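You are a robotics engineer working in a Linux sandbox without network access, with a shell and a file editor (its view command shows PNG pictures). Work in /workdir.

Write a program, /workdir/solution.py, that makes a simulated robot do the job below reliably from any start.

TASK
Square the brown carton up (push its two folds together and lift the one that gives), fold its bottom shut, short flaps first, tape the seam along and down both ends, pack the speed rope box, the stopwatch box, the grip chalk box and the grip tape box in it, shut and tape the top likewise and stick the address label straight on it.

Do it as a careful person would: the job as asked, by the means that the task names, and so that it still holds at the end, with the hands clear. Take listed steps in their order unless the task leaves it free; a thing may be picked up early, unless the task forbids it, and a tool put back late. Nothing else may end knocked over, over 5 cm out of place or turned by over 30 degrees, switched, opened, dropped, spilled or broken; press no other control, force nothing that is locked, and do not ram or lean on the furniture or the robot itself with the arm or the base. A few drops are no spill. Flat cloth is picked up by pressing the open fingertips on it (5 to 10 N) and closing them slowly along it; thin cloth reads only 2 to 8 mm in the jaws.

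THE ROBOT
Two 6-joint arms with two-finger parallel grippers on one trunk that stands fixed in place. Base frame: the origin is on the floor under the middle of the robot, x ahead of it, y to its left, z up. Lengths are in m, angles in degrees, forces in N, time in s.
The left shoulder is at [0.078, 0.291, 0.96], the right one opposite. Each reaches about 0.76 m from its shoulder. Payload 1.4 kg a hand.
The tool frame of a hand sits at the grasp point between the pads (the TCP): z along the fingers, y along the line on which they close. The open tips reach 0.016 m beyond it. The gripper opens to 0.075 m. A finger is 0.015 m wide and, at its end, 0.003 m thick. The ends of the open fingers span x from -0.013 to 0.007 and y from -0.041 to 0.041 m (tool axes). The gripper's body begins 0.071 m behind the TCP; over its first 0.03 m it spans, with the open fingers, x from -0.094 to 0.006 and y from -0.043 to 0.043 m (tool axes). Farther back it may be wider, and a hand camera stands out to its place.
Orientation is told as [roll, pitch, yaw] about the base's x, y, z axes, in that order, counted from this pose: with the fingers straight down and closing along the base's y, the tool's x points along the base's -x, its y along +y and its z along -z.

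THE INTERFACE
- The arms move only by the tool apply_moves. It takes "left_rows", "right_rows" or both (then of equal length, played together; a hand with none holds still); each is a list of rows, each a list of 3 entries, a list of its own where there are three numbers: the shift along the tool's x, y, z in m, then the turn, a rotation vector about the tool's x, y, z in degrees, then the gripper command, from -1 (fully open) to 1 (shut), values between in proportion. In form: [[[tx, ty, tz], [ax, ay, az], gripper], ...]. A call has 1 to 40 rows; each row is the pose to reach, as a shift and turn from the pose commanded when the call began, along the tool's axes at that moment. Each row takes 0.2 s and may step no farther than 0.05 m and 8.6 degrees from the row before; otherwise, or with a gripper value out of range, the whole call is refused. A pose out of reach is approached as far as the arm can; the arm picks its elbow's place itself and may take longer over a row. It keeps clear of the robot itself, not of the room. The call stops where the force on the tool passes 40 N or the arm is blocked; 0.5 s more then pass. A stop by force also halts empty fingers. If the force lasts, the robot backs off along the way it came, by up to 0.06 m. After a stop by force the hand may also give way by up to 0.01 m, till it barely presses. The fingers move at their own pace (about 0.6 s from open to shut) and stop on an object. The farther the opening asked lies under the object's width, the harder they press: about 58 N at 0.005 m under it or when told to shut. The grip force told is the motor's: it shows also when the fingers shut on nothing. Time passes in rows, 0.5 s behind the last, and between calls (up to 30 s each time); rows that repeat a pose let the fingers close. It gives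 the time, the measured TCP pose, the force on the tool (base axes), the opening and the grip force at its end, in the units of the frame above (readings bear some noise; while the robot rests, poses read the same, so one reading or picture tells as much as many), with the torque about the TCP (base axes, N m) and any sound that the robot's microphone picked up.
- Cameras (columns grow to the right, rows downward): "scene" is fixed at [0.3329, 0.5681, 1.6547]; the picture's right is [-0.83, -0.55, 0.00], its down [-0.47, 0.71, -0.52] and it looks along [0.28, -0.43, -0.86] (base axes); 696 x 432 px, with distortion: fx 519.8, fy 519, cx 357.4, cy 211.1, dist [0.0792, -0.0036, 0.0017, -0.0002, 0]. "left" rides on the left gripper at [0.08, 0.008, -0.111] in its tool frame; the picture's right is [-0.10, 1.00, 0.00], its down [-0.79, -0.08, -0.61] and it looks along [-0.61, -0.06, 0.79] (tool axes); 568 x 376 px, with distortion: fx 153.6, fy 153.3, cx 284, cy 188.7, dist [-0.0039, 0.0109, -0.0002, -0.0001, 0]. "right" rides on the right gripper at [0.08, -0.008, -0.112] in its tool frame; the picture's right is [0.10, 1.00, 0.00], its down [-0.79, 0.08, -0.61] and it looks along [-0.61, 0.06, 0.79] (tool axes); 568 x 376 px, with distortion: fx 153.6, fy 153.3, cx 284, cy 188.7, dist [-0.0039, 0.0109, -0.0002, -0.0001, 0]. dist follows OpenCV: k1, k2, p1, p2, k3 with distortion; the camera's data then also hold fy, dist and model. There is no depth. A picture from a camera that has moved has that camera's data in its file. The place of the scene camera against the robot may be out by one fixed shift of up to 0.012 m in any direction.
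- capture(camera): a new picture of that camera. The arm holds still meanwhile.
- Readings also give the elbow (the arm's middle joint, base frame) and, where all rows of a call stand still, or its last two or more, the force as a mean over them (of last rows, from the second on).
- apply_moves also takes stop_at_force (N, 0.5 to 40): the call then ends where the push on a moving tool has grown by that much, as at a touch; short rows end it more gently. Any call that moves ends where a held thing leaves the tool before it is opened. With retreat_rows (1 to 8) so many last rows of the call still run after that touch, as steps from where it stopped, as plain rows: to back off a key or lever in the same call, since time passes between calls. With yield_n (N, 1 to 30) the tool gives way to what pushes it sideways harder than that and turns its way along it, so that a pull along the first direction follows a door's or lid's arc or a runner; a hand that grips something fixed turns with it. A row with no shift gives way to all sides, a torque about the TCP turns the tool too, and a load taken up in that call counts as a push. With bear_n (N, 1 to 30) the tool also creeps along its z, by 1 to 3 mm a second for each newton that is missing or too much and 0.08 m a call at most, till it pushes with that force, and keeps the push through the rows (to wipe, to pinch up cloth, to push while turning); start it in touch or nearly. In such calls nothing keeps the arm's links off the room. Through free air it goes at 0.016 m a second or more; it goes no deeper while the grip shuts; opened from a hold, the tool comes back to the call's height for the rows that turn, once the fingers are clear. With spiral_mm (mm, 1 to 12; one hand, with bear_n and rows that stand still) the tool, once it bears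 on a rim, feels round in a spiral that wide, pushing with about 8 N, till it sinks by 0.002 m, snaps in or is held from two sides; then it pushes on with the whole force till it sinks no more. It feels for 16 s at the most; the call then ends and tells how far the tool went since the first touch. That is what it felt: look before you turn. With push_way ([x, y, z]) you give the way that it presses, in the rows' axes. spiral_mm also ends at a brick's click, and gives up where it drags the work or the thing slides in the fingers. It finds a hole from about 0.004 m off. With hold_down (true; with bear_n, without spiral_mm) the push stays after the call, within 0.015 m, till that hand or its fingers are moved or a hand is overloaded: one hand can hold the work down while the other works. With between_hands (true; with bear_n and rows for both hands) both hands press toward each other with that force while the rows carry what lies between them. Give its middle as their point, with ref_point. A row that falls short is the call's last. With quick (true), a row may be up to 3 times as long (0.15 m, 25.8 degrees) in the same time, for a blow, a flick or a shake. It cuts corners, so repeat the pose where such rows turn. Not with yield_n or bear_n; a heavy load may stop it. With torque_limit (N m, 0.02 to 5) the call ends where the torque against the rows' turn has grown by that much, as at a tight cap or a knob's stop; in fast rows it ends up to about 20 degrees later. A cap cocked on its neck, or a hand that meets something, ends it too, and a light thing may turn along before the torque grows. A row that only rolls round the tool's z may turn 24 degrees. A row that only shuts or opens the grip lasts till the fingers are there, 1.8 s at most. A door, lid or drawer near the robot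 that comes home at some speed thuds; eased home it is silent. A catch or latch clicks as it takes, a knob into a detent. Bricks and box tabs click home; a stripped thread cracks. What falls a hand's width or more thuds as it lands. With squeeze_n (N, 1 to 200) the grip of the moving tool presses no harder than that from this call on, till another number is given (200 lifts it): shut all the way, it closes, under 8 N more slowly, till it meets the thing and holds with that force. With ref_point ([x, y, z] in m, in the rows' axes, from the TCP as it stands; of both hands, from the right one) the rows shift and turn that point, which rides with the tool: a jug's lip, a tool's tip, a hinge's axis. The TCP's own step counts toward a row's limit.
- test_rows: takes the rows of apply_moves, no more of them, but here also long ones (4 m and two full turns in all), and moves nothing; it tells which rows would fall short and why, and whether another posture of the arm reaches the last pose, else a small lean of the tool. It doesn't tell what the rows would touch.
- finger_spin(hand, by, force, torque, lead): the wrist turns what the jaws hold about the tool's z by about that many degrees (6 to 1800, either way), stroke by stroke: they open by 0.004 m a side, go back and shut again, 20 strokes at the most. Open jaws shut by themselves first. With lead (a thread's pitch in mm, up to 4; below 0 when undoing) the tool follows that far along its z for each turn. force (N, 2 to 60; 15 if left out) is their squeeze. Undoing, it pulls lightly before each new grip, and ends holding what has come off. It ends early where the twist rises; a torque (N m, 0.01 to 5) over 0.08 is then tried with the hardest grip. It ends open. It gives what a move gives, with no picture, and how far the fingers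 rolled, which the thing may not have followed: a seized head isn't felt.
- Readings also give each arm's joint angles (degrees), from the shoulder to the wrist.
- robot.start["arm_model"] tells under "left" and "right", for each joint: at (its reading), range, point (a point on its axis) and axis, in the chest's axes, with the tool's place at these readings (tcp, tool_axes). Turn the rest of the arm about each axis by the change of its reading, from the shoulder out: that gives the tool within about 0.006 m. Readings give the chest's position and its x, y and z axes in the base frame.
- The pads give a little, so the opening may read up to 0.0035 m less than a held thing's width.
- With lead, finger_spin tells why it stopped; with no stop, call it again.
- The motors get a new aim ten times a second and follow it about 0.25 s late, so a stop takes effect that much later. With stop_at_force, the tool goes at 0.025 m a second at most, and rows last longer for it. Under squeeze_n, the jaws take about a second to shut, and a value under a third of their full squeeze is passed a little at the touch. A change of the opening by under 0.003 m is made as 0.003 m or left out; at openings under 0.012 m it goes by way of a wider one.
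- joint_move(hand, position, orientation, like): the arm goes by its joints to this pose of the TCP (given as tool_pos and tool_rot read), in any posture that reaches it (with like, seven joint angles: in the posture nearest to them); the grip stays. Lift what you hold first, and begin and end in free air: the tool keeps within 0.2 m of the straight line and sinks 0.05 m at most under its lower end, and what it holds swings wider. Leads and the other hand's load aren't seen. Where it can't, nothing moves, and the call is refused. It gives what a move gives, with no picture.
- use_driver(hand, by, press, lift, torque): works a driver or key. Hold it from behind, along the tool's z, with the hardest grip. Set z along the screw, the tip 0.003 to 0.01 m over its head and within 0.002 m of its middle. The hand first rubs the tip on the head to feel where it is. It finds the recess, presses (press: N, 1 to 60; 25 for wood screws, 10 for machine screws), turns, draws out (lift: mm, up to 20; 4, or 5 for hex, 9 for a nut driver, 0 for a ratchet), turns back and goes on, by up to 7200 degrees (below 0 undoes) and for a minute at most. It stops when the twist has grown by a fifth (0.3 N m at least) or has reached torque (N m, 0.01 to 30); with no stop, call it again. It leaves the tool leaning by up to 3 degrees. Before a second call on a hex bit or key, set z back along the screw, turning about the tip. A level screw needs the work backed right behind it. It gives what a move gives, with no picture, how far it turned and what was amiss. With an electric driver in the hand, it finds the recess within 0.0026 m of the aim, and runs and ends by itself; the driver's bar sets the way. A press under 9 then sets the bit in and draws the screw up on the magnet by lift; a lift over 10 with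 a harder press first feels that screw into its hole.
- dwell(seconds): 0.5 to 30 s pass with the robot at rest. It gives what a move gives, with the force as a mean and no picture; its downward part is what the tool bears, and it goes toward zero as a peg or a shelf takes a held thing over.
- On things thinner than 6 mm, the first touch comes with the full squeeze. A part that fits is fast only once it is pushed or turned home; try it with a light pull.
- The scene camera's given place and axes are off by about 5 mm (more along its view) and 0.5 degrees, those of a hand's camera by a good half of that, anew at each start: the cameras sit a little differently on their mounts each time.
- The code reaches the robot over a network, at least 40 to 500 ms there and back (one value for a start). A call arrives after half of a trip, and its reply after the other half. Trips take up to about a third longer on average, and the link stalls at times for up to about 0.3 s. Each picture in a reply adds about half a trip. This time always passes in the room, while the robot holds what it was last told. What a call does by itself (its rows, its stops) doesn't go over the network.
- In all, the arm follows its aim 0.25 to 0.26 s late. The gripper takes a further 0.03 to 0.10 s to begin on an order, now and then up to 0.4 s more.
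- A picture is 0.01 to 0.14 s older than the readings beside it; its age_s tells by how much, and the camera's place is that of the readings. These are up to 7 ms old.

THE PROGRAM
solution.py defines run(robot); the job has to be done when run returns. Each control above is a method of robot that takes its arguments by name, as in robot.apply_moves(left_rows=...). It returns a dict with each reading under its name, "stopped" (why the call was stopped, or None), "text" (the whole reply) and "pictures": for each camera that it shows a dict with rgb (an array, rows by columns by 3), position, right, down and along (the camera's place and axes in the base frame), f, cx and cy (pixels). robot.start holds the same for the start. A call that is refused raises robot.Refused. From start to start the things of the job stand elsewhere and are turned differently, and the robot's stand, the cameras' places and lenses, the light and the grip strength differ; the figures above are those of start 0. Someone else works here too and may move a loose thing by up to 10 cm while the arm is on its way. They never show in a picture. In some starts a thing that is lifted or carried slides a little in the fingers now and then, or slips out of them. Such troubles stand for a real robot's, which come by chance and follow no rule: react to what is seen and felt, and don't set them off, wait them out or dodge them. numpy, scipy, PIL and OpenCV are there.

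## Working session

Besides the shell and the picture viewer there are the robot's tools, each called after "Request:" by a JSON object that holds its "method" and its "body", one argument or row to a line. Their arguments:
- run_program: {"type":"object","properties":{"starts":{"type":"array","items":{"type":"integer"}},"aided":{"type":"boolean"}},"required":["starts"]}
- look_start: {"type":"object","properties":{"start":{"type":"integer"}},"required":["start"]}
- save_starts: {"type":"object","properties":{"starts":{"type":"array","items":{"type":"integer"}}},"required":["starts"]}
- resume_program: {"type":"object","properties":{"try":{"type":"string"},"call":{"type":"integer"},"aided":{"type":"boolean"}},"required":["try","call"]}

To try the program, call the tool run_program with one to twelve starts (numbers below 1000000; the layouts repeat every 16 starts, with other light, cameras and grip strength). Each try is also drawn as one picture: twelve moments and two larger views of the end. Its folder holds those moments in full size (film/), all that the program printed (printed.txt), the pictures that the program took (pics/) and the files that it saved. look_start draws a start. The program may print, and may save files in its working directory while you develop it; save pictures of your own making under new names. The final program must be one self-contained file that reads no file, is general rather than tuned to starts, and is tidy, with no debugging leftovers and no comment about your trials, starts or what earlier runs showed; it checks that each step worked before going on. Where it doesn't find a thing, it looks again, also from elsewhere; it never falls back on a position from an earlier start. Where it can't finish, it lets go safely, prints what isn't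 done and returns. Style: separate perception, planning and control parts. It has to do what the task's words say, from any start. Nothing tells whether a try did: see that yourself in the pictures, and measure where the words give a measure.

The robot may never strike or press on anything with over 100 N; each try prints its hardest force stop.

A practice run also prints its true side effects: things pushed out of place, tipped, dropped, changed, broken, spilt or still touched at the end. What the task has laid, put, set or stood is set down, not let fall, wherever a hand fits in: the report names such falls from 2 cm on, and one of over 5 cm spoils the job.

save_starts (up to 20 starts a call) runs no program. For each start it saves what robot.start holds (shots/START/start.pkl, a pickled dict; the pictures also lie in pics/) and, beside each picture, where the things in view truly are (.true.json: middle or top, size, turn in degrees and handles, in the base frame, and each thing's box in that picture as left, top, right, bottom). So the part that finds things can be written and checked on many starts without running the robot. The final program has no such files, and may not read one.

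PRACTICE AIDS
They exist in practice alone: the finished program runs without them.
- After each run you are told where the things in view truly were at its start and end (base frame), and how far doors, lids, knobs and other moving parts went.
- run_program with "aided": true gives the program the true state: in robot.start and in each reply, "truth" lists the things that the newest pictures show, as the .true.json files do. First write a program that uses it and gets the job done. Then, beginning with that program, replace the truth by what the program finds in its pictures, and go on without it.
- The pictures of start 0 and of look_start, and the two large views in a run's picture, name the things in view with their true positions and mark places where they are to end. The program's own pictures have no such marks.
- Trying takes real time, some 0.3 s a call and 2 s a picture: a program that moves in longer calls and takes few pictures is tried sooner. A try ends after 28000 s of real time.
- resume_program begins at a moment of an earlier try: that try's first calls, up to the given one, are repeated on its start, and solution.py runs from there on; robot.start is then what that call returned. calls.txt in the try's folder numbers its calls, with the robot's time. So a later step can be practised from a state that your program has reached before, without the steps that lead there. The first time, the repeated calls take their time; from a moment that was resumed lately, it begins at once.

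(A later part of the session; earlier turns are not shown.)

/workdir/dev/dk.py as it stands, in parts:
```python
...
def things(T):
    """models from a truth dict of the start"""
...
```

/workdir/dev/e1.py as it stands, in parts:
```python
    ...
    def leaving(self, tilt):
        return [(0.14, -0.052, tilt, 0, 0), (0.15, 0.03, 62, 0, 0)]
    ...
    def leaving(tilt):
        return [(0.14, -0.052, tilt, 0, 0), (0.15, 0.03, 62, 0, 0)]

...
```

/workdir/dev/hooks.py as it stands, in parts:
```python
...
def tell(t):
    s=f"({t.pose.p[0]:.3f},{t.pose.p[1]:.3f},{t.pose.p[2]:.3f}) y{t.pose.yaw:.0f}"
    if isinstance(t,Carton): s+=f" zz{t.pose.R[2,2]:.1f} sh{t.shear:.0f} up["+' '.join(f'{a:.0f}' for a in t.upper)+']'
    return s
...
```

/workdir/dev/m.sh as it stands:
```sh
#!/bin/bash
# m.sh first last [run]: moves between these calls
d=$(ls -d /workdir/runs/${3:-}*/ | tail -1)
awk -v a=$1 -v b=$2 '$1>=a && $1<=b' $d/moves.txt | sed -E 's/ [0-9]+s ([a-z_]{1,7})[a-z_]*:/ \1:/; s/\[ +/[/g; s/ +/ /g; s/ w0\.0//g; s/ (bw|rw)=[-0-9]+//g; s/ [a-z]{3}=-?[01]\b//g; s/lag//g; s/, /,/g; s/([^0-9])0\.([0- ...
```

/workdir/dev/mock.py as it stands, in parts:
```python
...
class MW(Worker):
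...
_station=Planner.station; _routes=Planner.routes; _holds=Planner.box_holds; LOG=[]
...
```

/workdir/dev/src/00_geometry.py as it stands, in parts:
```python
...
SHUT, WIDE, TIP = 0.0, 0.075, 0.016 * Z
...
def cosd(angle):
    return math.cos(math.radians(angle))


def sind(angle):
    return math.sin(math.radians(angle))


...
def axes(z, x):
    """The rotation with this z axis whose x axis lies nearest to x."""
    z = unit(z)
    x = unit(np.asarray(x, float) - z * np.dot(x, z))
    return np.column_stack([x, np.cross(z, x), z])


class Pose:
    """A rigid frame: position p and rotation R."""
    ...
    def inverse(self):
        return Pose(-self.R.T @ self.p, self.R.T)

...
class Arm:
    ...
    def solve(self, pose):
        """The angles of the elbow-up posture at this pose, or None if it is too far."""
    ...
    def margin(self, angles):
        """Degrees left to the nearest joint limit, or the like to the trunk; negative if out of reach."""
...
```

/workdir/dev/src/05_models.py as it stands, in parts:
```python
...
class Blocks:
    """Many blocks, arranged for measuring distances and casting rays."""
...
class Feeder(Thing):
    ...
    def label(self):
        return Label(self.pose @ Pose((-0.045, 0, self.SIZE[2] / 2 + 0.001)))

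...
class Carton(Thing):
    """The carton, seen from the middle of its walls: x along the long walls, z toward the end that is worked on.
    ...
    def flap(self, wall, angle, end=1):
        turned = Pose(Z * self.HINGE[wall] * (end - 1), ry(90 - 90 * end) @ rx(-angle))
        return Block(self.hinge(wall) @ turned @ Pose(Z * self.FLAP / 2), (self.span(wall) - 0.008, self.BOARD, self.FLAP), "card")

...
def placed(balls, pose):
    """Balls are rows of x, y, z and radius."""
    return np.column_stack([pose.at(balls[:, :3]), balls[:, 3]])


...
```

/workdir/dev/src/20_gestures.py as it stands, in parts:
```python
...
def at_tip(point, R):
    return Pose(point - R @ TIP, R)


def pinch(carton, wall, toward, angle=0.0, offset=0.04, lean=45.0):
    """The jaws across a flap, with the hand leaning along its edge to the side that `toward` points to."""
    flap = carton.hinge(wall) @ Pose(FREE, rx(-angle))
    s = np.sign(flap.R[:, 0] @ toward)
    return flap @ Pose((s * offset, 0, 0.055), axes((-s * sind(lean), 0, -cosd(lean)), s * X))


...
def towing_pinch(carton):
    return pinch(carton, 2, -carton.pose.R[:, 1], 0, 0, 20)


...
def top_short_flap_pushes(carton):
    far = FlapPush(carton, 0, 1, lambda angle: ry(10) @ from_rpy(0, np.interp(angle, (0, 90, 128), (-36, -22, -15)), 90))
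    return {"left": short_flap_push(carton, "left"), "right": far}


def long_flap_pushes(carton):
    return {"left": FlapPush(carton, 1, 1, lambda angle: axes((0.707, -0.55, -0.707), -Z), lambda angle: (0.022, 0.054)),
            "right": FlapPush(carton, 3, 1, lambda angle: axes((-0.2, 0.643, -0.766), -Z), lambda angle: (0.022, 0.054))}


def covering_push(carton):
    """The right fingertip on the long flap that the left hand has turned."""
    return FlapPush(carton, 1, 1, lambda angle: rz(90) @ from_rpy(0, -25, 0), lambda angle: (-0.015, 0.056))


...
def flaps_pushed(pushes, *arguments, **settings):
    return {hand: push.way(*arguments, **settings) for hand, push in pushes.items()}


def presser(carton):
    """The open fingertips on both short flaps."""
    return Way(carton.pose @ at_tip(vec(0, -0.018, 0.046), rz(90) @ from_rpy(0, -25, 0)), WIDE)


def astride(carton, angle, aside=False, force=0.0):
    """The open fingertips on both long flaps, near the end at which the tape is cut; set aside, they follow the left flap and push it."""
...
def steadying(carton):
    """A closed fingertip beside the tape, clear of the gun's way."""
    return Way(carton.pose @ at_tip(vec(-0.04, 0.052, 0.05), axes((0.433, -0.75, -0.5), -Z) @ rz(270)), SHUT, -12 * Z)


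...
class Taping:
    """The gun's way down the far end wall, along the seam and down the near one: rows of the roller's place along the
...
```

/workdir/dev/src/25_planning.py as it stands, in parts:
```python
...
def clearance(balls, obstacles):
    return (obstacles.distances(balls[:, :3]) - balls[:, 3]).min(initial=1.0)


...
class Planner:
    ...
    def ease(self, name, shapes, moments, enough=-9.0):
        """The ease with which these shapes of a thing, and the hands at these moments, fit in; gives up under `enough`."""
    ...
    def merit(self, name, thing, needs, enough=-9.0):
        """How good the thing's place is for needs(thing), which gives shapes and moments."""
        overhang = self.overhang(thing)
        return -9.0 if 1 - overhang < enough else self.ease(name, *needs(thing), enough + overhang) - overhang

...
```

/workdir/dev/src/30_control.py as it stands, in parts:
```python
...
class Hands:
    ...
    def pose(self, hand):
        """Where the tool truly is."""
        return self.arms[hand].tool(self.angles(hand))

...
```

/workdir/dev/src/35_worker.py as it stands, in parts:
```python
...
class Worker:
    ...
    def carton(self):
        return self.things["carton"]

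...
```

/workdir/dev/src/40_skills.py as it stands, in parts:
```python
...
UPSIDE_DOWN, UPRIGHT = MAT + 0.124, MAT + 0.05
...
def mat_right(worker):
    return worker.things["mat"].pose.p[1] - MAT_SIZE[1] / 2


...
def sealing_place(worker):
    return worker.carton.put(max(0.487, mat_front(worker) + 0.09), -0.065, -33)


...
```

Request:
{"method": "resume_program", "body": {
  "try": "099_start3",
  "call": 864,
  "aided": true
}}

```text
start 3: the program ran to its end; ended at 2321 s after 37 calls; force stops 0; side effects: none; picture: runs/100_start3/film.png
truly, at the start (base frame, m): brown carton middle [0.482, -0.024, 0.724], turned -102.0 degrees; speed rope box middle [0.516, 0.324, 0.738], turned 65.0 degrees; brown carton inside top [0.441, -0.016, 0.8], turned -102.0 degrees; stopwatch box middle [0.387, 0.178, 0.735], turned 100.0 degrees; grip chalk box middle [0.701, -0.032, 0.738], turned -16.0 degrees; grip tape box middle [0.638, 0.22, 0.737], turned 117.0 degrees; address label middle [0.746, -0.263, 0.795], turned -77.0 degrees; brown carton back bottom flap middle [0.367, -0.153, 0.733], turned to 0.0 degrees (shut 90.0, open 0.0); brown carton left bottom flap middle [0.406, 0.017, 0.73], turned to 0.0 degrees (shut 90.0, open 0.0); brown carton back wall middle [0.451, -0.171, 0.733], turned to 178.0 degrees (shut 90.0, open 0.0); brown carton front bottom flap middle [0.397, -0.007, 0.724], turned to 0.0 degrees (shut 90.0, open 0.0); brown carton left wall middle [0.487, 0.0, 0.73], turned to 2.0 degrees (shut 90.0, open 0.0); brown carton back top flap middle [0.536, -0.189, 0.733], turned to 0.0 degrees (shut 90.0, open 0.0); brown carton left top flap middle [0.568, -0.016, 0.73], turned to 0.0 degrees (shut 90.0, open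 0.0); brown carton front top flap middle [0.567, -0.042, 0.724], turned to 0.0 degrees (shut 90.0, open 0.0); red tape gun middle [0.51, -0.42, 0.749], turned 1.0 degrees
truly, at the end (base frame, m): brown carton middle [0.478, -0.152, 0.772], turned 150.0 degrees; address label middle [0.498, -0.114, 0.822], turned -114.0 degrees; red tape gun middle [0.512, -0.427, 0.749], turned 2.0 degrees; brown carton front top flap middle [0.496, -0.119, 0.82], turned to 90.2 degrees (shut 90.0, open 0.0); brown carton left top flap middle [0.571, -0.117, 0.816], turned to 89.9 degrees (shut 90.0, open 0.0); brown carton right top flap middle [0.46, -0.054, 0.816], turned to 89.9 degrees (shut 90.0, open 0.0); brown carton back top flap middle [0.535, -0.052, 0.82], turned to 90.2 degrees (shut 90.0, open 0.0); game ball middle [0.405, -0.715, 0.733], turned 90.0 degrees; brown carton right wall middle [0.427, -0.035, 0.772], turned to 89.9 degrees (shut 90.0, open 0.0)
truly, parts that move: brown carton back bottom flap turns from 90 (shut) to 0 (open) degrees: 0 at the start, 0 to 0 on the way, 0 at the end; brown carton left bottom flap turns from 90 (shut) to 0 (open) degrees: 0 at the start, 0 to 89.7 on the way, 89.7 at the end; brown carton back wall turns from 90 (shut) to 0 (open) degrees: 178 at the start, 90.1 to 178 on the way, 90.1 at the end; brown carton front bottom flap turns from 90 (shut) to 0 (open) degrees: 0 at the start, 0 to 90 on the way, 90 at the end; brown carton left wall turns from 90 (shut) to 0 (open) degrees: 2 at the start, 2 to 89.9 on the way, 89.9 at the end; brown carton back top flap turns from 90 (shut) to 0 (open) degrees: 0 at the start, 0 to 90.3 on the way, 90.2 at the end; brown carton left top flap turns from 90 (shut) to 0 (open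) degrees: 0 at the start, 0 to 90 on the way, 89.9 at the end; brown carton front top flap turns from 90 (shut) to 0 (open) degrees: 0 at the start, -62.6 to 90.3 on the way, 90.2 at the end
DONE
```

```bash
cd /workdir; dev/m.sh 864 900 100 | sed -E 's/\[.477.*//; s/ btf.*//'
```

```text
865 take_la:734 r [0 -1 4] F[-1 0 0] w29.7 | label[.746,-.263,.795] y-77.0 t0 [.478,-.152,.772] y150 t90
867 take_la:736 r [0 0 2] F[0 0 0] w29.7 | label[.746,-.263,.795] y-77.0 t0 [.478,-.152,.772] y150 t90
868 take_la:736 r [1 -1 5] F[-1 0 1] w29.7 | label[.746,-.263,.795] y-77.0 t0 [.478,-.152,.772] y150 t90
869 take_la:736 r [0 -1 2] F[-1 0 1] w29.7 | label[.746,-.263,.795] y-77.0 t0 [.478,-.152,.772] y150 t90
870 take_la:736 r [-2 -1 -2] F[-1 0 0] w29.7 | label[.746,-.263,.795] y-77.0 t0 [.478,-.152,.772] y150 t90
871 take_la:736 r [3 0 8] F[-1 0 1] w29.7 | label[.746,-.263,.795] y-77.0 t0 [.478,-.152,.772] y150 t90
872 take_la:737 r [-5 0 -5] F[-2 0 0] w.3 | label[.751,-.26,.803] y-71.0 t6 [.478,-.152,.772] y150 t90
873 take_la:738 r [-1 1 -2] F[0 0 -1] w.3 | label[.655,-.281,.801] y-71.0 t30 [.478,-.152,.772] y150 t90
874 lay_lab:746 l [3 2 3] F[0 0 1] | label[.655,-.281,.801] y-71.0 t30 [.478,-.152,.772] y150 t90
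875 lay_lab:746 r [1 -5 3] F[1 -1 0] w.3 | label[.495,-.11,.846] y-112.0 t31 [.478,-.152,.772] y150 t90
876 lay_lab:747 l [4 5 6] F[-1 3 3] | [.478,-.152,.772] y150 t90
879 lay_lab:750 l [5 3 2] F[-1 3 3] | label[.494,-.111,.846] y-112.0 t30 [.478,-.152,.772] y150 t90
880 lay_lab:751 r [0 -4 3] F[1 -1 0] w.3 | label[.497,-.111,.843] y-112.0 t26 [.478,-.152,.772] y150 t90
881 lay_lab:751 r [1 5 6] F[-2 1 1] w.3 | label[.496,-.119,.841] y-112.0 t23 [.478,-.152,.772] y150 t90
882 lay_lab:751 r [2 2 5] F[0 0 0] w.3 | label[.496,-.119,.842] y-112.0 t24 [.478,-.152,.772] y150 t90
883 lay_lab:751 r [0 -1 -2] F[0 0 0] w.3 | label[.497,-.117,.845] y-112.0 t29 [.478,-.152,.772] y150 t90
884 lay_lab:751 r [-2 -2 -3] F[0 0 0] w.3 | label[.502,-.114,.833] y-112.0 t9 [.478,-.152,.772] y150 t90
885 lay_lab:752 l [2 0 -5] F[1 0 -5] | label[.501,-.115,.833] y-112.0 t8 [.478,-.152,.772] y150 t90
886 lay_lab:754 r [-1 -2 -3] F[0 0 0] w12.6 | label[.499,-.115,.829] y-114.0 t12 [.478,-.152,.772] y150 t90
887 lay_lab:755 r [0 0 -1] F[0 0 0] w12.6 | label[.499,-.115,.826] y-114.0 t10 [.478,-.152,.772] y150 t90
888 lay_lab:756 r [1 1 1] F[0 0 0] w12.6 | label[.499,-.114,.826] y-114.0 t9 [.478,-.152,.772] y150 t90
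889 lay_lab:757 r [2 0 2] F[0 0 1] w12.6 | label[.499,-.114,.826] y-114.0 t8 [.478,-.152,.772] y150 t90
890 lay_lab:759 l [-3 3 -3] F[0 0 -6] | label[.498,-.114,.822] y-114.0 t0 [.478,-.152,.772] y150 t90
891 lay_lab:759 l [-2 -1 -2] F[0 -1 -7] | label[.498,-.114,.822] y-114.0 t0 [.478,-.152,.772] y150 t90
892 lay_lab:759 l [2 1 -2] F[0 0 -5] | label[.498,-.114,.822] y-114.0 t0 [.478,-.152,.772] y150 t90
893 lay_lab:759 l [-3 4 -4] F[0 1 -5] | label[.498,-.114,.822] y-114.0 t0 [.478,-.152,.772] y150 t90
894 lay_lab:759 l [-3 2 -3] F[-1 1 -5] | label[.498,-.114,.822] y-114.0 t0 [.478,-.152,.772] y150 t90
895 lay_lab:761 l [8 -1 8] F[1 0 1] | label[.498,-.114,.822] y-114.0 t0 [.478,-.152,.772] y150 t90
897 lay_lab:763 l [2 -2 1] F[0 0 1] | label[.498,-.114,.822] y-114.0 t0 [.478,-.152,.772] y150 t90
898 lay_lab:763 r [0 -6 4] F[-2 -1 2] w12.6 | label[.498,-.114,.822] y-114.0 t0 [.478,-.152,.772] y150 t90
900 2317s ? l [3 -1 1] F[0 0 1] | label[.498,-.114,.822] y-114.0 t0 [.478,-.152,.772] y150 t90
```

```bash
cd /workdir/dev; export OMP_NUM_THREADS=1 OPENBLAS_NUM_THREADS=1; cat > q.py <<'E'
from mock import *
def lg(incline,twist,s=1): return at_tip(vec(-0.03, 0, 0), rz(twist) @ axes((cosd(incline), 0, -sind(incline)), -s*Y))
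for k in range(16):
    w=MW(k); f=w.things['label feeder']; L=f.label(); arm=w.hands.arms['right']; r=[]
    for inc,tw in ((25,0),(25,10),(25,20),(15,0),(15,10),(8,0)):
        ways=[Way(L.pose@lg(inc,tw)+d,0.03) for d in (FREE,-0.09*f.pose.R[:,0]+0.02*Z)]
        r.append(f"{min(arm.margin(arm.solve(x.pose)) for x in ways):4.0f}/{w.planner.ease('label feeder',[],[{'right':x} for x in ways]):4.1f}")
    print(k,tell(f) if 0 else np.round(f.pose.p[:2],2),round(f.pose.yaw),*r,np.round(arm.solve(L.pose@lg(25,0))))
print(Arm.LOW,Arm.HIGH)
E
python q.py; cat mock.out
```

```text
0 [ 0.82 -0.25] 14   21/ 1.0   14/ 1.0    6/ 0.8   23/ 1.0   19/ 1.0   12/ 0.6 [  3.  65.  80. -30.  80. -94.]
1 [ 0.71 -0.39] -8   26/ 1.0   25/ 1.0   20/ 1.0    5/ 0.6    3/ 0.4   -8/-1.0 [ -2.  52. 111. -49.  95. -88.]
2 [ 0.68 -0.31] -1   21/ 1.0   20/ 1.0   16/ 1.0   -2/-0.2   -4/-0.5  -16/-2.0 [  6.  49. 123. -56.  96. -87.]
3 [ 0.79 -0.25] 12   24/ 1.0   18/ 1.0   10/ 1.0   22/ 1.0   22/ 1.0   10/ 0.6 [  5.  62.  89. -35.  83. -93.]
4 [ 0.82 -0.38] 7   21/ 1.0   14/ 1.0    5/ 0.6   23/ 1.0   19/ 0.4   18/ 0.5 [ -7.  67.  77. -28.  77. -96.]
5 [ 0.67 -0.26] -17   37/ 1.0   31/ 1.0   27/ 1.0   23/ 1.0   12/ 1.0    6/ 0.8 [ 22.  51. 112. -41. 125. -70.]
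6 [ 0.71 -0.24] 4   28/ 1.0   26/ 1.0   19/ 1.0    7/ 0.9    5/ 0.6   -7/-0.8 [ 12.  52. 113. -50.  97. -87.]
7 [ 0.66 -0.3 ] -14   31/ 1.0   23/ 1.0   18/ 1.0    8/ 1.0   -0/-0.0   -7/-0.9 [ 15.  49. 119. -50. 116. -76.]
8 [ 0.63 -0.18] -9   24/ 1.0   20/ 1.0   17/ 1.0   14/ 1.0    7/ 0.8    1/ 0.1 [ 31.  49. 118. -45. 125. -70.]
9 [ 0.63 -0.26] 1   15/ 1.0   10/ 1.0   10/ 1.0  -10/-1.3  -16/-2.0  -26/-3.2 [ 15.  46. 133. -62. 103. -84.]
10 [ 0.79 -0.32] -26   44/ 1.0   37/ 1.0   31/ 1.0   37/ 1.0   33/ 1.0   32/ 1.0 [ 14.  73.  64. -14. 125. -70.]
11 [ 0.78 -0.27] 18   17/ 1.0    9/ 1.0   -0/-0.0   18/ 1.0   15/ 1.0    5/ 0.6 [  0.  59.  96. -38.  74. -97.]
12 [ 0.7  -0.45] 7   14/ 1.0    5/ 0.6   -8/-1.0   11/ 1.0   13/ 1.0   -4/-0.5 [ -19.   52.  112.  -46.   67. -102.]
13 [ 0.65 -0.21] -9   29/ 1.0   24/ 1.0   18/ 1.0   12/ 1.0    2/ 0.3   -4/-0.5 [ 26.  50. 117. -47. 121. -73.]
14 [ 0.84 -0.33] -20   31/ 1.0   35/ 1.0   29/ 1.0   36/ 1.0   32/ 1.0   30/ 1.0 [ 10.  80.  48.  -9. 117. -76.]
15 [ 0.75 -0.3 ] -10   39/ 1.0   34/ 1.0   28/ 1.0   19/ 1.0   14/ 1.0    6/ 0.7 [ 11.  58.  98. -39. 108. -81.]
[-148.  -88.   17.  -88.    2. -118.] [173. 118. 175.  88. 178. 118.]
While trying to bring the grip chalk box within reach: the grip chalk box is out of reach
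== 0 FAIL Failed('the grip chalk box is out of reach') drag_box:599 < ferry:615 < act:654 < until:47 calls 240 rows 2643 pics 55 7s
   bring/squa (0.47,-0.08,-98) 1.0 stand/crea (0.46,-0.06,-90) 1.0 bring/need (0.49,-0.07,-33) 1.0 bring/tumb (0.46,-0.07,-0) 1.0 tumbl/tumb (0.46,-0.07,-0) 1.0 tumbl/tumb (0.47,-0.07,-42) 1.0 bring/pack (0.46,-0.18,-0) 1.0
   put_gun:421 tape gun r -18; ferry:630 speed rope l -22; shove_rope:693 speed rope r -10; shove_rope:694 speed rope r -9
== 1 ok calls 444 rows 4996 pics 97 25s
   bring/squa (0.43,-0.21,-105) 0.7 stand/crea (0.46,-0.07,-90) 1.0 bring/need (0.46,-0.07,-33) 1.0 bring/tumb (0.43,-0.07,-0) 1.0 tumbl/tumb (0.43,-0.07,-0) 1.0 tumbl/tumb (0.45,-0.07,-42) 1.0 bring/pack (0.42,-0.26,-0) 1.0 bring/need (0.53,-0.08,-28) 0.6 bring/labe (0.53,-0.10,-0) 0.8
   stand_on_its_head:205 margin r -1; stand_on_its_head:206 margin r -0; put_gun:421 tape gun r -18; ferry:630 speed rope l -21; shove_rope:693 speed rope r -10; shove_rope:694 speed rope r -9; ferry:630 grip chalk l -21; ferry:630 grip tape r -22; part_boxes:703 grip tape r -12; part_boxes:704 grip tape r -12; ferry:630 stopwatch r -17; take_over_flap:337 margin l -1; take_label:738 label feeder r -4; lay_label:752 apart -6
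== 2 ok calls 430 rows 4858 pics 91 20s
   bring/squa (0.40,-0.12,-110) 0.9 stand/crea (0.46,-0.06,-90) 1.0 bring/need (0.49,-0.07,-33) 1.0 bring/tumb (0.45,-0.07,-0) 1.0 tumbl/tumb (0.45,-0.07,-0) 1.0 tumbl/tumb (0.46,-0.07,-42) 1.0 bring/pack (0.42,-0.22,-0) 1.0 bring/need (0.53,-0.08,-28) 0.6 bring/labe (0.53,-0.10,-0) 0.8
   put_gun:421 tape gun r -18; ferry:630 speed rope l -21; shove_rope:693 speed rope r -10; shove_rope:694 speed rope r -9; ferry:630 grip chalk l -21; ferry:630 grip tape r -22; part_boxes:703 grip tape r -12; part_boxes:704 grip tape r -12; ferry:630 stopwatch l -17; take_over_flap:337 margin l -3; take_label:738 label feeder r -4; lay_label:752 apart -6
== 3 ok calls 429 rows 4875 pics 91 20s
   bring/squa (0.46,-0.10,-103) 0.7 stand/crea (0.46,-0.06,-90) 1.0 bring/need (0.49,-0.07,-33) 1.0 bring/tumb (0.45,-0.07,-0) 1.0 tumbl/tumb (0.45,-0.07,-0) 1.0 tumbl/tumb (0.46,-0.07,-42) 1.0 bring/pack (0.42,-0.18,-0) 1.0 bring/need (0.53,-0.08,-28) 0.8
   put_gun:421 tape gun r -18; ferry:630 speed rope l -21; shove_rope:693 speed rope r -10; shove_rope:694 speed rope r -9; ferry:630 grip chalk r -19; ferry:630 grip chalk l -22; ferry:630 grip tape l -22; part_boxes:703 grip tape r -12; part_boxes:704 grip tape r -12; ferry:630 stopwatch l -17; take_over_flap:337 margin l -2; take_label:738 label feeder r -4; lay_label:752 apart -6
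While trying to square the carton up: the right hand cannot reach [0.309, -0.244, 0.881]
== 4 FAIL Failed('the right hand cannot reach [0.309, -0.244, 0.881]') reach:183 < go:85 < stand_on_its_head:205 < act:223 < until:47 calls 39 rows 448 pics 12 6s
   bring/squa (0.45,-0.23,-82) 0.6 stand/crea (0.46,-0.06,-90) 1.0
   lead_fold:139 tape gun r -1
While trying to fold a long flap: the left hand cannot reach [0.375, 0.023, 0.84]
== 5 FAIL Failed('the left hand cannot reach [0.375, 0.023, 0.84]') reach:183 < follow:163 < move:187 < shift:194 < unpinch:256 < take_over_flap:337 < crease_spread_flap:345 calls 336 rows 3634 pics 72 17s
   bring/squa (0.37,-0.13,-106) 0.9 stand/crea (0.46,-0.06,-90) 1.0 bring/need (0.46,-0.07,-33) 1.0 bring/tumb (0.45,-0.07,-0) 1.0 tumbl/tumb (0.45,-0.07,-0) 1.0 tumbl/tumb (0.46,-0.07,-42) 1.0 bring/pack (0.42,-0.17,-0) 1.0 bring/need (0.49,-0.07,-28) -0.3
   stand_on_its_head:205 margin r -1; stand_on_its_head:206 margin r 0; put_gun:421 tape gun r -18; ferry:630 speed rope l -21; shove_rope:693 speed rope r -10; shove_rope:694 speed rope r -9; ferry:630 grip chalk l -21; ferry:630 grip tape l -21; part_boxes:703 grip tape r -12; part_boxes:704 grip tape r -12; ferry:630 stopwatch l -17
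== 6 ok calls 423 rows 4725 pics 91 22s
   bring/squa (0.44,-0.05,-76) 0.4 stand/crea (0.46,-0.06,-90) 1.0 bring/need (0.46,-0.07,-33) 1.0 bring/tumb (0.45,-0.07,-0) 1.0 tumbl/tumb (0.45,-0.07,-0) 1.0 tumbl/tumb (0.46,-0.07,-42) 1.0 bring/pack (0.42,-0.19,-0) 1.0 bring/need (0.50,-0.10,-33) -0.3 bring/labe (0.49,-0.15,-0) 0.8
   put_gun:421 tape gun r -18; ferry:630 speed rope l -21; shove_rope:693 speed rope r -10; shove_rope:694 speed rope r -9; ferry:630 grip chalk l -21; ferry:630 grip tape l -21; part_boxes:703 grip tape r -12; part_boxes:704 grip tape r -12; ferry:630 stopwatch l -17; take_over_flap:337 margin l -4; turn_long_flap:308 margin l -1; play:490 label feeder r -1; take_label:738 label feeder r -4; lay_label:752 apart -6
== 7 ok calls 423 rows 4804 pics 87 17s
   stand/crea (0.46,-0.06,-90) 1.0 bring/need (0.44,-0.07,-33) 1.0 bring/tumb (0.45,-0.07,-0) 1.0 tumbl/tumb (0.45,-0.07,-0) 1.0 tumbl/tumb (0.46,-0.07,-42) 1.0 bring/pack (0.42,-0.19,-0) 1.0 bring/need (0.53,-0.07,-33) 0.3 bring/labe (0.53,-0.08,-0) 0.7
   put_gun:421 tape gun r -18; ferry:630 speed rope l -21; shove_rope:693 speed rope r -10; shove_rope:694 speed rope r -9; ferry:630 grip chalk l -21; ferry:630 grip tape l -21; part_boxes:703 grip tape r -12; part_boxes:704 grip tape r -12; ferry:630 stopwatch l -16; take_over_flap:337 margin l -2; take_label:738 label feeder r -4; lay_label:752 apart -6
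While trying to fold a long flap: the left hand cannot reach [0.443, 0.107, 0.84]
== 8 FAIL Failed('the left hand cannot reach [0.443, 0.107, 0.84]') reach:183 < follow:163 < move:187 < shift:194 < unpinch:256 < take_over_flap:337 < crease_spread_flap:345 calls 353 rows 3722 pics 80 19s
   bring/squa (0.39,0.00,-78) 1.0 stand/crea (0.44,-0.06,-90) 1.0 bring/need (0.43,-0.10,-33) 1.0 [slack put_gun:421 -19] bring/tumb (0.42,-0.07,-0) 1.0 tumbl/tumb (0.42,-0.07,-0) 1.0 tumbl/tumb (0.43,-0.07,-42) 1.0 bring/pack (0.40,-0.14,8) 1.0 bring/need (0.55,0.01,-33) -0.3
   put_gun:421 tape gun r -18; ferry:630 speed rope l -21; shove_rope:693 speed rope r -10; shove_rope:694 speed rope r -9; ferry:630 grip chalk l -21; ferry:630 grip tape l -21; part_boxes:703 grip tape r -12; part_boxes:704 grip tape r -12; ferry:630 stopwatch l -17; turn_long_flap:316 margin l -1; take_over_flap:337 margin l -1
While trying to tape the seam: the left hand cannot reach [0.382, -0.036, 0.84]
== 9 FAIL Failed('the left hand cannot reach [0.382, -0.036, 0.84]') reach:183 < follow:163 < move:187 < shift:194 < unpinch:256 < take_over_flap:337 < bring_flaps_together:456 calls 351 rows 3813 pics 74 21s
   bring/squa (0.37,-0.13,-110) 0.3 stand/crea (0.46,-0.06,-90) 1.0 bring/need (0.44,-0.07,-33) 1.0 bring/tumb (0.42,-0.07,-0) 1.0 tumbl/tumb (0.42,-0.07,-0) 1.0 tumbl/tumb (0.43,-0.07,-42) 1.0 bring/pack (0.42,-0.17,-0) 1.0 bring/need (0.52,-0.08,-28) 0.3
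   stand_on_its_head:205 margin r -1; stand_on_its_head:206 margin r 0; put_gun:421 tape gun r -18; ferry:630 speed rope l -21; shove_rope:693 speed rope r -10; shove_rope:694 speed rope r -9; ferry:630 grip chalk l -21; ferry:630 grip tape l -21; part_boxes:703 grip tape r -12; part_boxes:704 grip tape r -12; ferry:630 stopwatch l -17
== 10 ok calls 436 rows 4919 pics 93 14s
   bring/squa (0.43,-0.18,-91) 1.0 stand/crea (0.46,-0.06,-90) 1.0 bring/need (0.49,-0.07,-33) 1.0 bring/tumb (0.45,-0.07,-0) 1.0 tumbl/tumb (0.45,-0.07,-0) 1.0 tumbl/tumb (0.46,-0.07,-42) 1.0 bring/pack (0.42,-0.21,-0) 1.0 [slack ferry:630 -16] bring/need (0.53,-0.10,-33) 0.7 bring/labe (0.53,-0.10,-0) 0.9
   stand_on_its_head:205 margin r 0; put_gun:421 tape gun r -18; ferry:630 speed rope l -21; shove_rope:693 speed rope r -10; shove_rope:694 speed rope r -9; ferry:630 grip chalk l -21; ferry:630 grip tape r -18; ferry:630 grip tape l -21; part_boxes:703 grip tape r -12; part_boxes:704 grip tape r -12; ferry:630 stopwatch l -17; take_over_flap:337 margin l -1; take_label:738 label feeder r -4; lay_label:752 apart -6
== 11 ok calls 438 rows 4962 pics 93 16s
   bring/squa (0.39,-0.09,-90) 1.0 stand/crea (0.46,-0.06,-90) 1.0 bring/need (0.49,-0.07,-33) 1.0 bring/tumb (0.45,-0.07,-0) 1.0 tumbl/tumb (0.45,-0.07,-0) 1.0 tumbl/tumb (0.46,-0.07,-42) 1.0 bring/pack (0.42,-0.18,-0) 1.0 bring/need (0.53,-0.08,-28) 0.8
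   stand_on_its_head:205 margin r 0; put_gun:421 tape gun r -18; ferry:630 speed rope l -21; shove_rope:693 speed rope r -10; shove_rope:694 speed rope r -9; ferry:630 grip chalk l -21; ferry:630 grip tape r -22; ferry:630 grip tape l -22; part_boxes:703 grip tape r -12; part_boxes:704 grip tape r -12; ferry:630 stopwatch l -17; take_over_flap:337 margin l -1; take_label:738 label feeder r -4; take_label:738 margin r -0; lay_label:746 margin r 1; lay_label:752 apart -6
While trying to stick the label on: the right hand cannot reach [0.528, -0.475, 0.821]
== 12 FAIL Failed('the right hand cannot reach [0.528, -0.475, 0.821]') reach:183 < follow:163 < move:187 < take_label:738 < lay_label:744 < <lambda>:769 < until:47 calls 412 rows 4624 pics 89 24s
   bring/squa (0.39,-0.18,-89) 0.4 stand/crea (0.46,-0.10,-90) 1.0 bring/need (0.49,-0.11,-33) 1.0 bring/tumb (0.43,-0.07,-0) 0.8 tumbl/tumb (0.43,-0.07,-0) 0.8 tumbl/tumb (0.45,-0.07,-42) 0.8 bring/pack (0.42,-0.26,-0) 1.0 bring/need (0.53,-0.12,-28) 0.6 bring/labe (0.50,-0.12,-0) 0.9
   stand_on_its_head:205 margin r -3; stand_on_its_head:206 margin r -2; put_gun:421 tape gun r -18; ferry:630 speed rope l -21; shove_rope:693 speed rope r -10; shove_rope:694 speed rope r -9; ferry:630 grip chalk l -21; ferry:630 grip tape r -21; ferry:630 grip tape l -21; part_boxes:703 grip tape r -12; part_boxes:704 grip tape r -12; turn_long_flap:308 apart -5; take_label:736 tape gun r -24; take_label:736 table r -0; take_label:736 margin r -0
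While trying to tape the seam: the left hand cannot reach [0.401, 0.02, 0.84]
== 13 FAIL Failed('the left hand cannot reach [0.401, 0.02, 0.84]') reach:183 < follow:163 < move:187 < shift:194 < unpinch:256 < take_over_flap:337 < bring_flaps_together:456 calls 351 rows 3807 pics 74 19s
   bring/squa (0.39,-0.03,-76) 0.6 stand/crea (0.46,-0.06,-90) 1.0 bring/need (0.44,-0.07,-33) 1.0 bring/tumb (0.45,-0.07,-0) 1.0 tumbl/tumb (0.45,-0.07,-0) 1.0 tumbl/tumb (0.46,-0.07,-42) 1.0 bring/pack (0.42,-0.13,8) 1.0 bring/need (0.53,-0.04,-33) 0.3
   put_gun:421 tape gun r -18; ferry:630 speed rope l -21; shove_rope:693 speed rope r -10; shove_rope:694 speed rope r -9; ferry:630 grip chalk l -21; ferry:630 grip tape l -21; part_boxes:703 grip tape r -12; part_boxes:704 grip tape r -12; ferry:630 stopwatch l -17; take_over_flap:337 margin l -1
== 14 ok calls 449 rows 5113 pics 97 15s
   bring/squa (0.45,-0.18,-99) 1.0 stand/crea (0.46,-0.06,-90) 1.0 bring/need (0.49,-0.07,-33) 1.0 bring/tumb (0.46,-0.07,-0) 1.0 tumbl/tumb (0.46,-0.07,-0) 1.0 tumbl/tumb (0.47,-0.07,-42) 1.0 bring/pack (0.46,-0.23,-0) 1.0 bring/need (0.53,-0.08,-28) 0.8
   put_gun:421 tape gun r -18; ferry:630 speed rope l -21; shove_rope:693 speed rope r -10; shove_rope:694 speed rope r -9; ferry:630 grip chalk l -22; ferry:630 grip tape l -22; part_boxes:703 grip tape r -12; part_boxes:704 grip tape r -12; ferry:630 stopwatch l -18; take_over_flap:337 margin l -1; take_label:738 label feeder r -4; lay_label:752 apart -6
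== 15 ok calls 421 rows 4791 pics 89 19s
   bring/squa (0.38,-0.17,-91) 0.2 stand/crea (0.46,-0.06,-90) 1.0 bring/need (0.49,-0.07,-33) 1.0 bring/tumb (0.45,-0.07,-0) 1.0 tumbl/tumb (0.45,-0.07,-0) 1.0 tumbl/tumb (0.46,-0.07,-42) 1.0 bring/pack (0.42,-0.23,-0) 1.0 bring/need (0.53,-0.08,-28) 0.7
   lead_fold:139 stopwatch l 3; break_open:173 stopwatch l 3; overbend_folds:183 stopwatch l 3; stand_on_its_head:205 margin r -4; stand_on_its_head:206 margin r -3; put_gun:421 tape gun r -18; ferry:630 speed rope l -21; shove_rope:693 speed rope r -10; shove_rope:694 speed rope r -9; ferry:630 grip chalk l -21; ferry:630 grip tape l -22; part_boxes:703 grip tape r -12; part_boxes:704 grip tape r -12; ferry:630 stopwatch l -17; take_over_flap:337 margin l -1; take_label:738 label feeder r -4; lay_label:752 apart -6
```

```bash
cd /workdir/dev; export OMP_NUM_THREADS=1 OPENBLAS_NUM_THREADS=1; sed -n '/def eased/,/^    def [a-z]/p;/def margin/,/^    def [a-z]/p' src/00_geometry.py; cat > q.py <<'E'
from mock import *
def ep(carton,wall,angle,lean): return pinch(carton, wall, -carton.pose.R[:, 0], angle, 0.08, lean)
for k in (3,5,6,8,9,13):
    w=MW(k); P=w.planner
    for n in Box.KINDS: w.things[n]=None
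    g=w.things['tape gun']; w.things['tape gun']=g.put(.46,min(g.pose.p[1],mat_right(w)-.14),58)
    w.things['carton']=Carton(Pose((.45,-.1,UPRIGHT)),90,(0,-62,0,-62),(90,)*4); out=[]
    for lean,bend in ((72,68),(72,55),(60,55),(50,55),(60,68)):
        def needs(carton):
            taping = Taping(carton, GUN_TAPING_GRASP)
            first, second = [Taping.APPROACH[1], Taping.FIRST_HALF[-1]], [Taping.SECOND_HALF[1], Taping.LAST_WALL[-1], Taping.CUT[-1]]
            moments = taping.moments(second, steadying(carton)) + taping.moments(first, astride(carton, 90))
            moments += [{"left": Way(ep(carton, 1, angle,lean), SHUT), "right": presser(carton)} for angle in (0, bend)]
            moments += [{"left": Way(ep(carton, wall, angle,lean), SHUT)} for wall in (1, 3) for angle in (-62, bend)]
            moments += [{"left": Way(ep(carton, wall, bend,lean)-0.04*carton.pose.R[:,0], SHUT,loose=True)} for wall in (1, 3)]
            guns = [Gun(taping.way(*row).pose @ GUN_TAPING_GRASP.inverse()) for row in (Taping.APPROACH[0], Taping.APPROACH[1], Taping.leaving(62)[0])]
            pushes, near = top_short_flap_pushes(carton), long_flap_pushes(carton)["right"]
            moments += [{"left": Way(ep(carton, 1, bend,lean), SHUT), "right": covering_push(carton).way(bend-3)},
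                    {"left": Way(ep(carton, 3, bend,lean), SHUT), "right": near.way(bend-3)},
                    {"left": astride(carton, 25, True), "right": near.way(90)}]
            return [carton]+guns, moments + [flaps_pushed(pushes, angle) for angle in (0, 128)] + [{"right": Way(towing_pinch(carton), SHUT)}]
        r=_station(P,'carton',sealing_place(w),needs,(0,-5,5,-10,10)) if 0 else __import__('mock')._station(P,'carton',sealing_place(w),needs,(0,-5,5,-10,10))
        sh,ms=needs(r); es=[P.ease('carton',[],[m]) for m in ms]
        out.append(f"({r.pose.p[0]:.2f},{r.pose.p[1]:.2f},{r.pose.yaw:.0f}) {P.merit('carton',r,needs):.1f} w{int(np.argmin(es))}:{min(es):.1f} s{P.ease('carton',sh,[]):.1f}")
    print(k,' | '.join(out))
E
python q.py
```

```text
    def margin(self, angles):
        """Degrees left to the nearest joint limit, or the like to the trunk; negative if out of reach."""
        if angles is None:
            return -99.0
        joints, tool = self.chain(angles)
        points = np.vstack([joints[2:], tool.at([(0.08, 0, -0.125), (-0.06, 0.03, -0.09), (-0.06, -0.03, -0.09)])])
        points[:, 1] = abs(points[:, 1])
        trunk = np.linalg.norm(np.maximum(points - (0.103, 0.267, 0.83), 0), axis=1) - (0.11, 0.101, 0.085, 0.115, 0.115)
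        readings = angles - self.offsets
        return min((readings - self.LOW).min(), (self.HIGH - readings).min(), 300 * trunk.min())

    def reaches(self, pose):
    def eased(self, pose, margin=3.0):
        """The pose, leaning about the fingertips toward the shoulder as little as it takes to be within reach."""
        across, tips = unit(np.cross(pose.p - self.base.p, Z)), pose.at(TIP)
        for lean in range(0, 41, 2):
            R = rotation(lean * across) @ pose.R
            if self.reaches(Pose(tips - R @ TIP, R)) >= margin:
                return Pose(tips - R @ TIP, R)
        return pose


class Camera:
    """The pose and the lens with which a picture was taken."""

    def __init__(self, picture):
        u, _, v = np.linalg.svd(np.column_stack([picture["right"], picture["down"], picture["along"]]))
        self.pose = Pose(picture["position"], u @ v)
        self.K = np.array([[picture["f"], 0, picture["cx"]], [0, picture.get("fy", picture["f"]), picture["cy"]], [0, 0, 1]])
        self.dist = np.array(picture.get("dist", [0] * 5), float)

    def project(self, points):
3 (0.53,-0.11,-33) 0.7 w9:0.7 s1.0 | (0.53,-0.08,-28) 0.8 w17:0.8 s1.0 | (0.52,-0.07,-38) 0.9 w17:0.9 s1.0 | (0.52,-0.07,-38) 0.9 w17:0.9 s1.0 | (0.52,-0.07,-38) 0.9 w17:0.9 s1.0
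5 (0.49,-0.10,-28) -0.3 w12:-0.2 s0.0 | (0.49,-0.07,-28) -0.3 w9:-0.1 s0.7 | (0.49,-0.07,-38) 0.2 w9:0.3 s0.4 | (0.49,-0.07,-38) 0.2 w1:0.4 s0.4 | (0.49,-0.07,-38) 0.2 w9:0.3 s0.4
6 (0.50,-0.10,-33) -0.3 w9:-0.0 s-0.1 | (0.50,-0.10,-33) -0.3 w9:-0.0 s-0.1 | (0.49,-0.10,-38) 0.2 w9:0.3 s0.6 | (0.49,-0.10,-38) 0.2 w1:0.4 s0.6 | (0.49,-0.10,-38) 0.2 w9:0.3 s0.6
8 (0.55,-0.01,-33) -1.0 w11:-0.8 s-0.4 | (0.55,0.01,-33) 0.1 w11:0.3 s0.4 | (0.52,-0.01,-33) 0.5 w17:0.7 s0.9 | (0.52,-0.01,-33) 0.5 w17:0.7 s0.9 | (0.52,-0.01,-33) 0.4 w12:0.6 s0.9
9 (0.53,-0.08,-33) -0.1 w12:0.1 s0.2 | (0.52,-0.08,-28) 0.3 w1:0.5 s0.6 | (0.52,-0.07,-38) 0.6 w17:0.8 s1.0 | (0.52,-0.07,-38) 0.6 w17:0.8 s1.0 | (0.52,-0.07,-38) 0.6 w17:0.8 s1.0
13 (0.53,-0.04,-33) -0.3 w12:-0.1 s0.6 | (0.53,-0.04,-33) 0.4 w9:0.6 s0.6 | (0.52,-0.02,-33) 0.5 w1:0.7 s1.0 | (0.52,-0.02,-33) 0.5 w1:0.7 s1.0 | (0.52,-0.02,-33) 0.5 w1:0.7 s1.0
```

```bash
cd /workdir/dev; export OMP_NUM_THREADS=1 OPENBLAS_NUM_THREADS=1; cat > q2.py <<'E'
from dk import *
c=Carton(Pose(FREE),90,(84,27,84,0),(90,)*4)
f=FINGER_BALLS+(0,.0015,0,0); B=np.vstack([f[2:],f[2:]*(1,-1,1,1),BODY_BALLS])
for lean in (72,68,64,60):
  for off in (.08,.085):
    print(lean,off,[round(1e3*clearance(placed(B,pinch(c,3,-X,a,off,lean)),Blocks([c.flap(1,27)]))) for a in (30,40,50,55,60,68)],
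      [round(1e3*clearance(placed(B,pinch(c,1,-X,a,off,lean)),Blocks([c.flap(3,0)]))) for a in (50,60,68)])
E
python q2.py; sed -i 's/for lean,bend in .*/for lean,bend in ((68,60),(66,60),(64,60),(64,68)):/' q.py; python q.py
```

```text
72 0.08 [40, 26, 14, 12, 13, 12] [23, 23, 23]
72 0.085 [45, 30, 18, 17, 17, 17] [28, 28, 28]
68 0.08 [37, 23, 9, 7, 7, 7] [16, 16, 16]
68 0.085 [41, 26, 13, 12, 12, 12] [21, 21, 21]
64 0.08 [34, 21, 4, 1, 1, 1] [8, 8, 8]
64 0.085 [38, 24, 8, 6, 6, 6] [13, 13, 13]
60 0.08 [31, 19, -1, -4, -4, -4] [0, 0, 0]
60 0.085 [34, 21, 3, 1, 1, 1] [5, 5, 5]
3 (0.53,-0.08,-33) 0.8 w17:0.8 s1.0 | (0.53,-0.08,-33) 0.8 w17:0.8 s1.0 | (0.53,-0.08,-33) 0.8 w17:0.8 s1.0 | (0.53,-0.08,-33) 0.8 w17:0.8 s1.0
5 (0.49,-0.07,-33) -0.2 w9:0.0 s0.5 | (0.49,-0.07,-33) -0.1 w1:0.1 s0.5 | (0.49,-0.07,-33) -0.1 w1:0.1 s0.5 | (0.49,-0.07,-33) -0.1 w1:0.1 s0.5
6 (0.49,-0.10,-33) -0.1 w9:0.1 s0.2 | (0.49,-0.10,-33) -0.1 w1:0.1 s0.2 | (0.49,-0.10,-38) 0.0 w9:0.2 s0.6 | (0.49,-0.10,-38) 0.0 w9:0.2 s0.6
8 (0.55,0.01,-33) 0.2 w11:0.5 s0.4 | (0.52,-0.01,-33) 0.4 w12:0.6 s0.9 | (0.52,-0.01,-33) 0.5 w17:0.7 s0.9 | (0.55,0.01,-33) 0.1 w11:0.3 s0.4
9 (0.52,-0.07,-33) 0.4 w9:0.6 s1.0 | (0.52,-0.07,-33) 0.5 w1:0.7 s1.0 | (0.52,-0.07,-33) 0.5 w1:0.7 s1.0 | (0.52,-0.07,-33) 0.5 w12:0.7 s1.0
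13 (0.53,-0.04,-33) 0.4 w17:0.7 s0.6 | (0.52,-0.04,-33) 0.4 w9:0.7 s0.6 | (0.52,-0.02,-33) 0.5 w1:0.7 s1.0 | (0.52,-0.02,-33) 0.5 w12:0.7 s1.0
```

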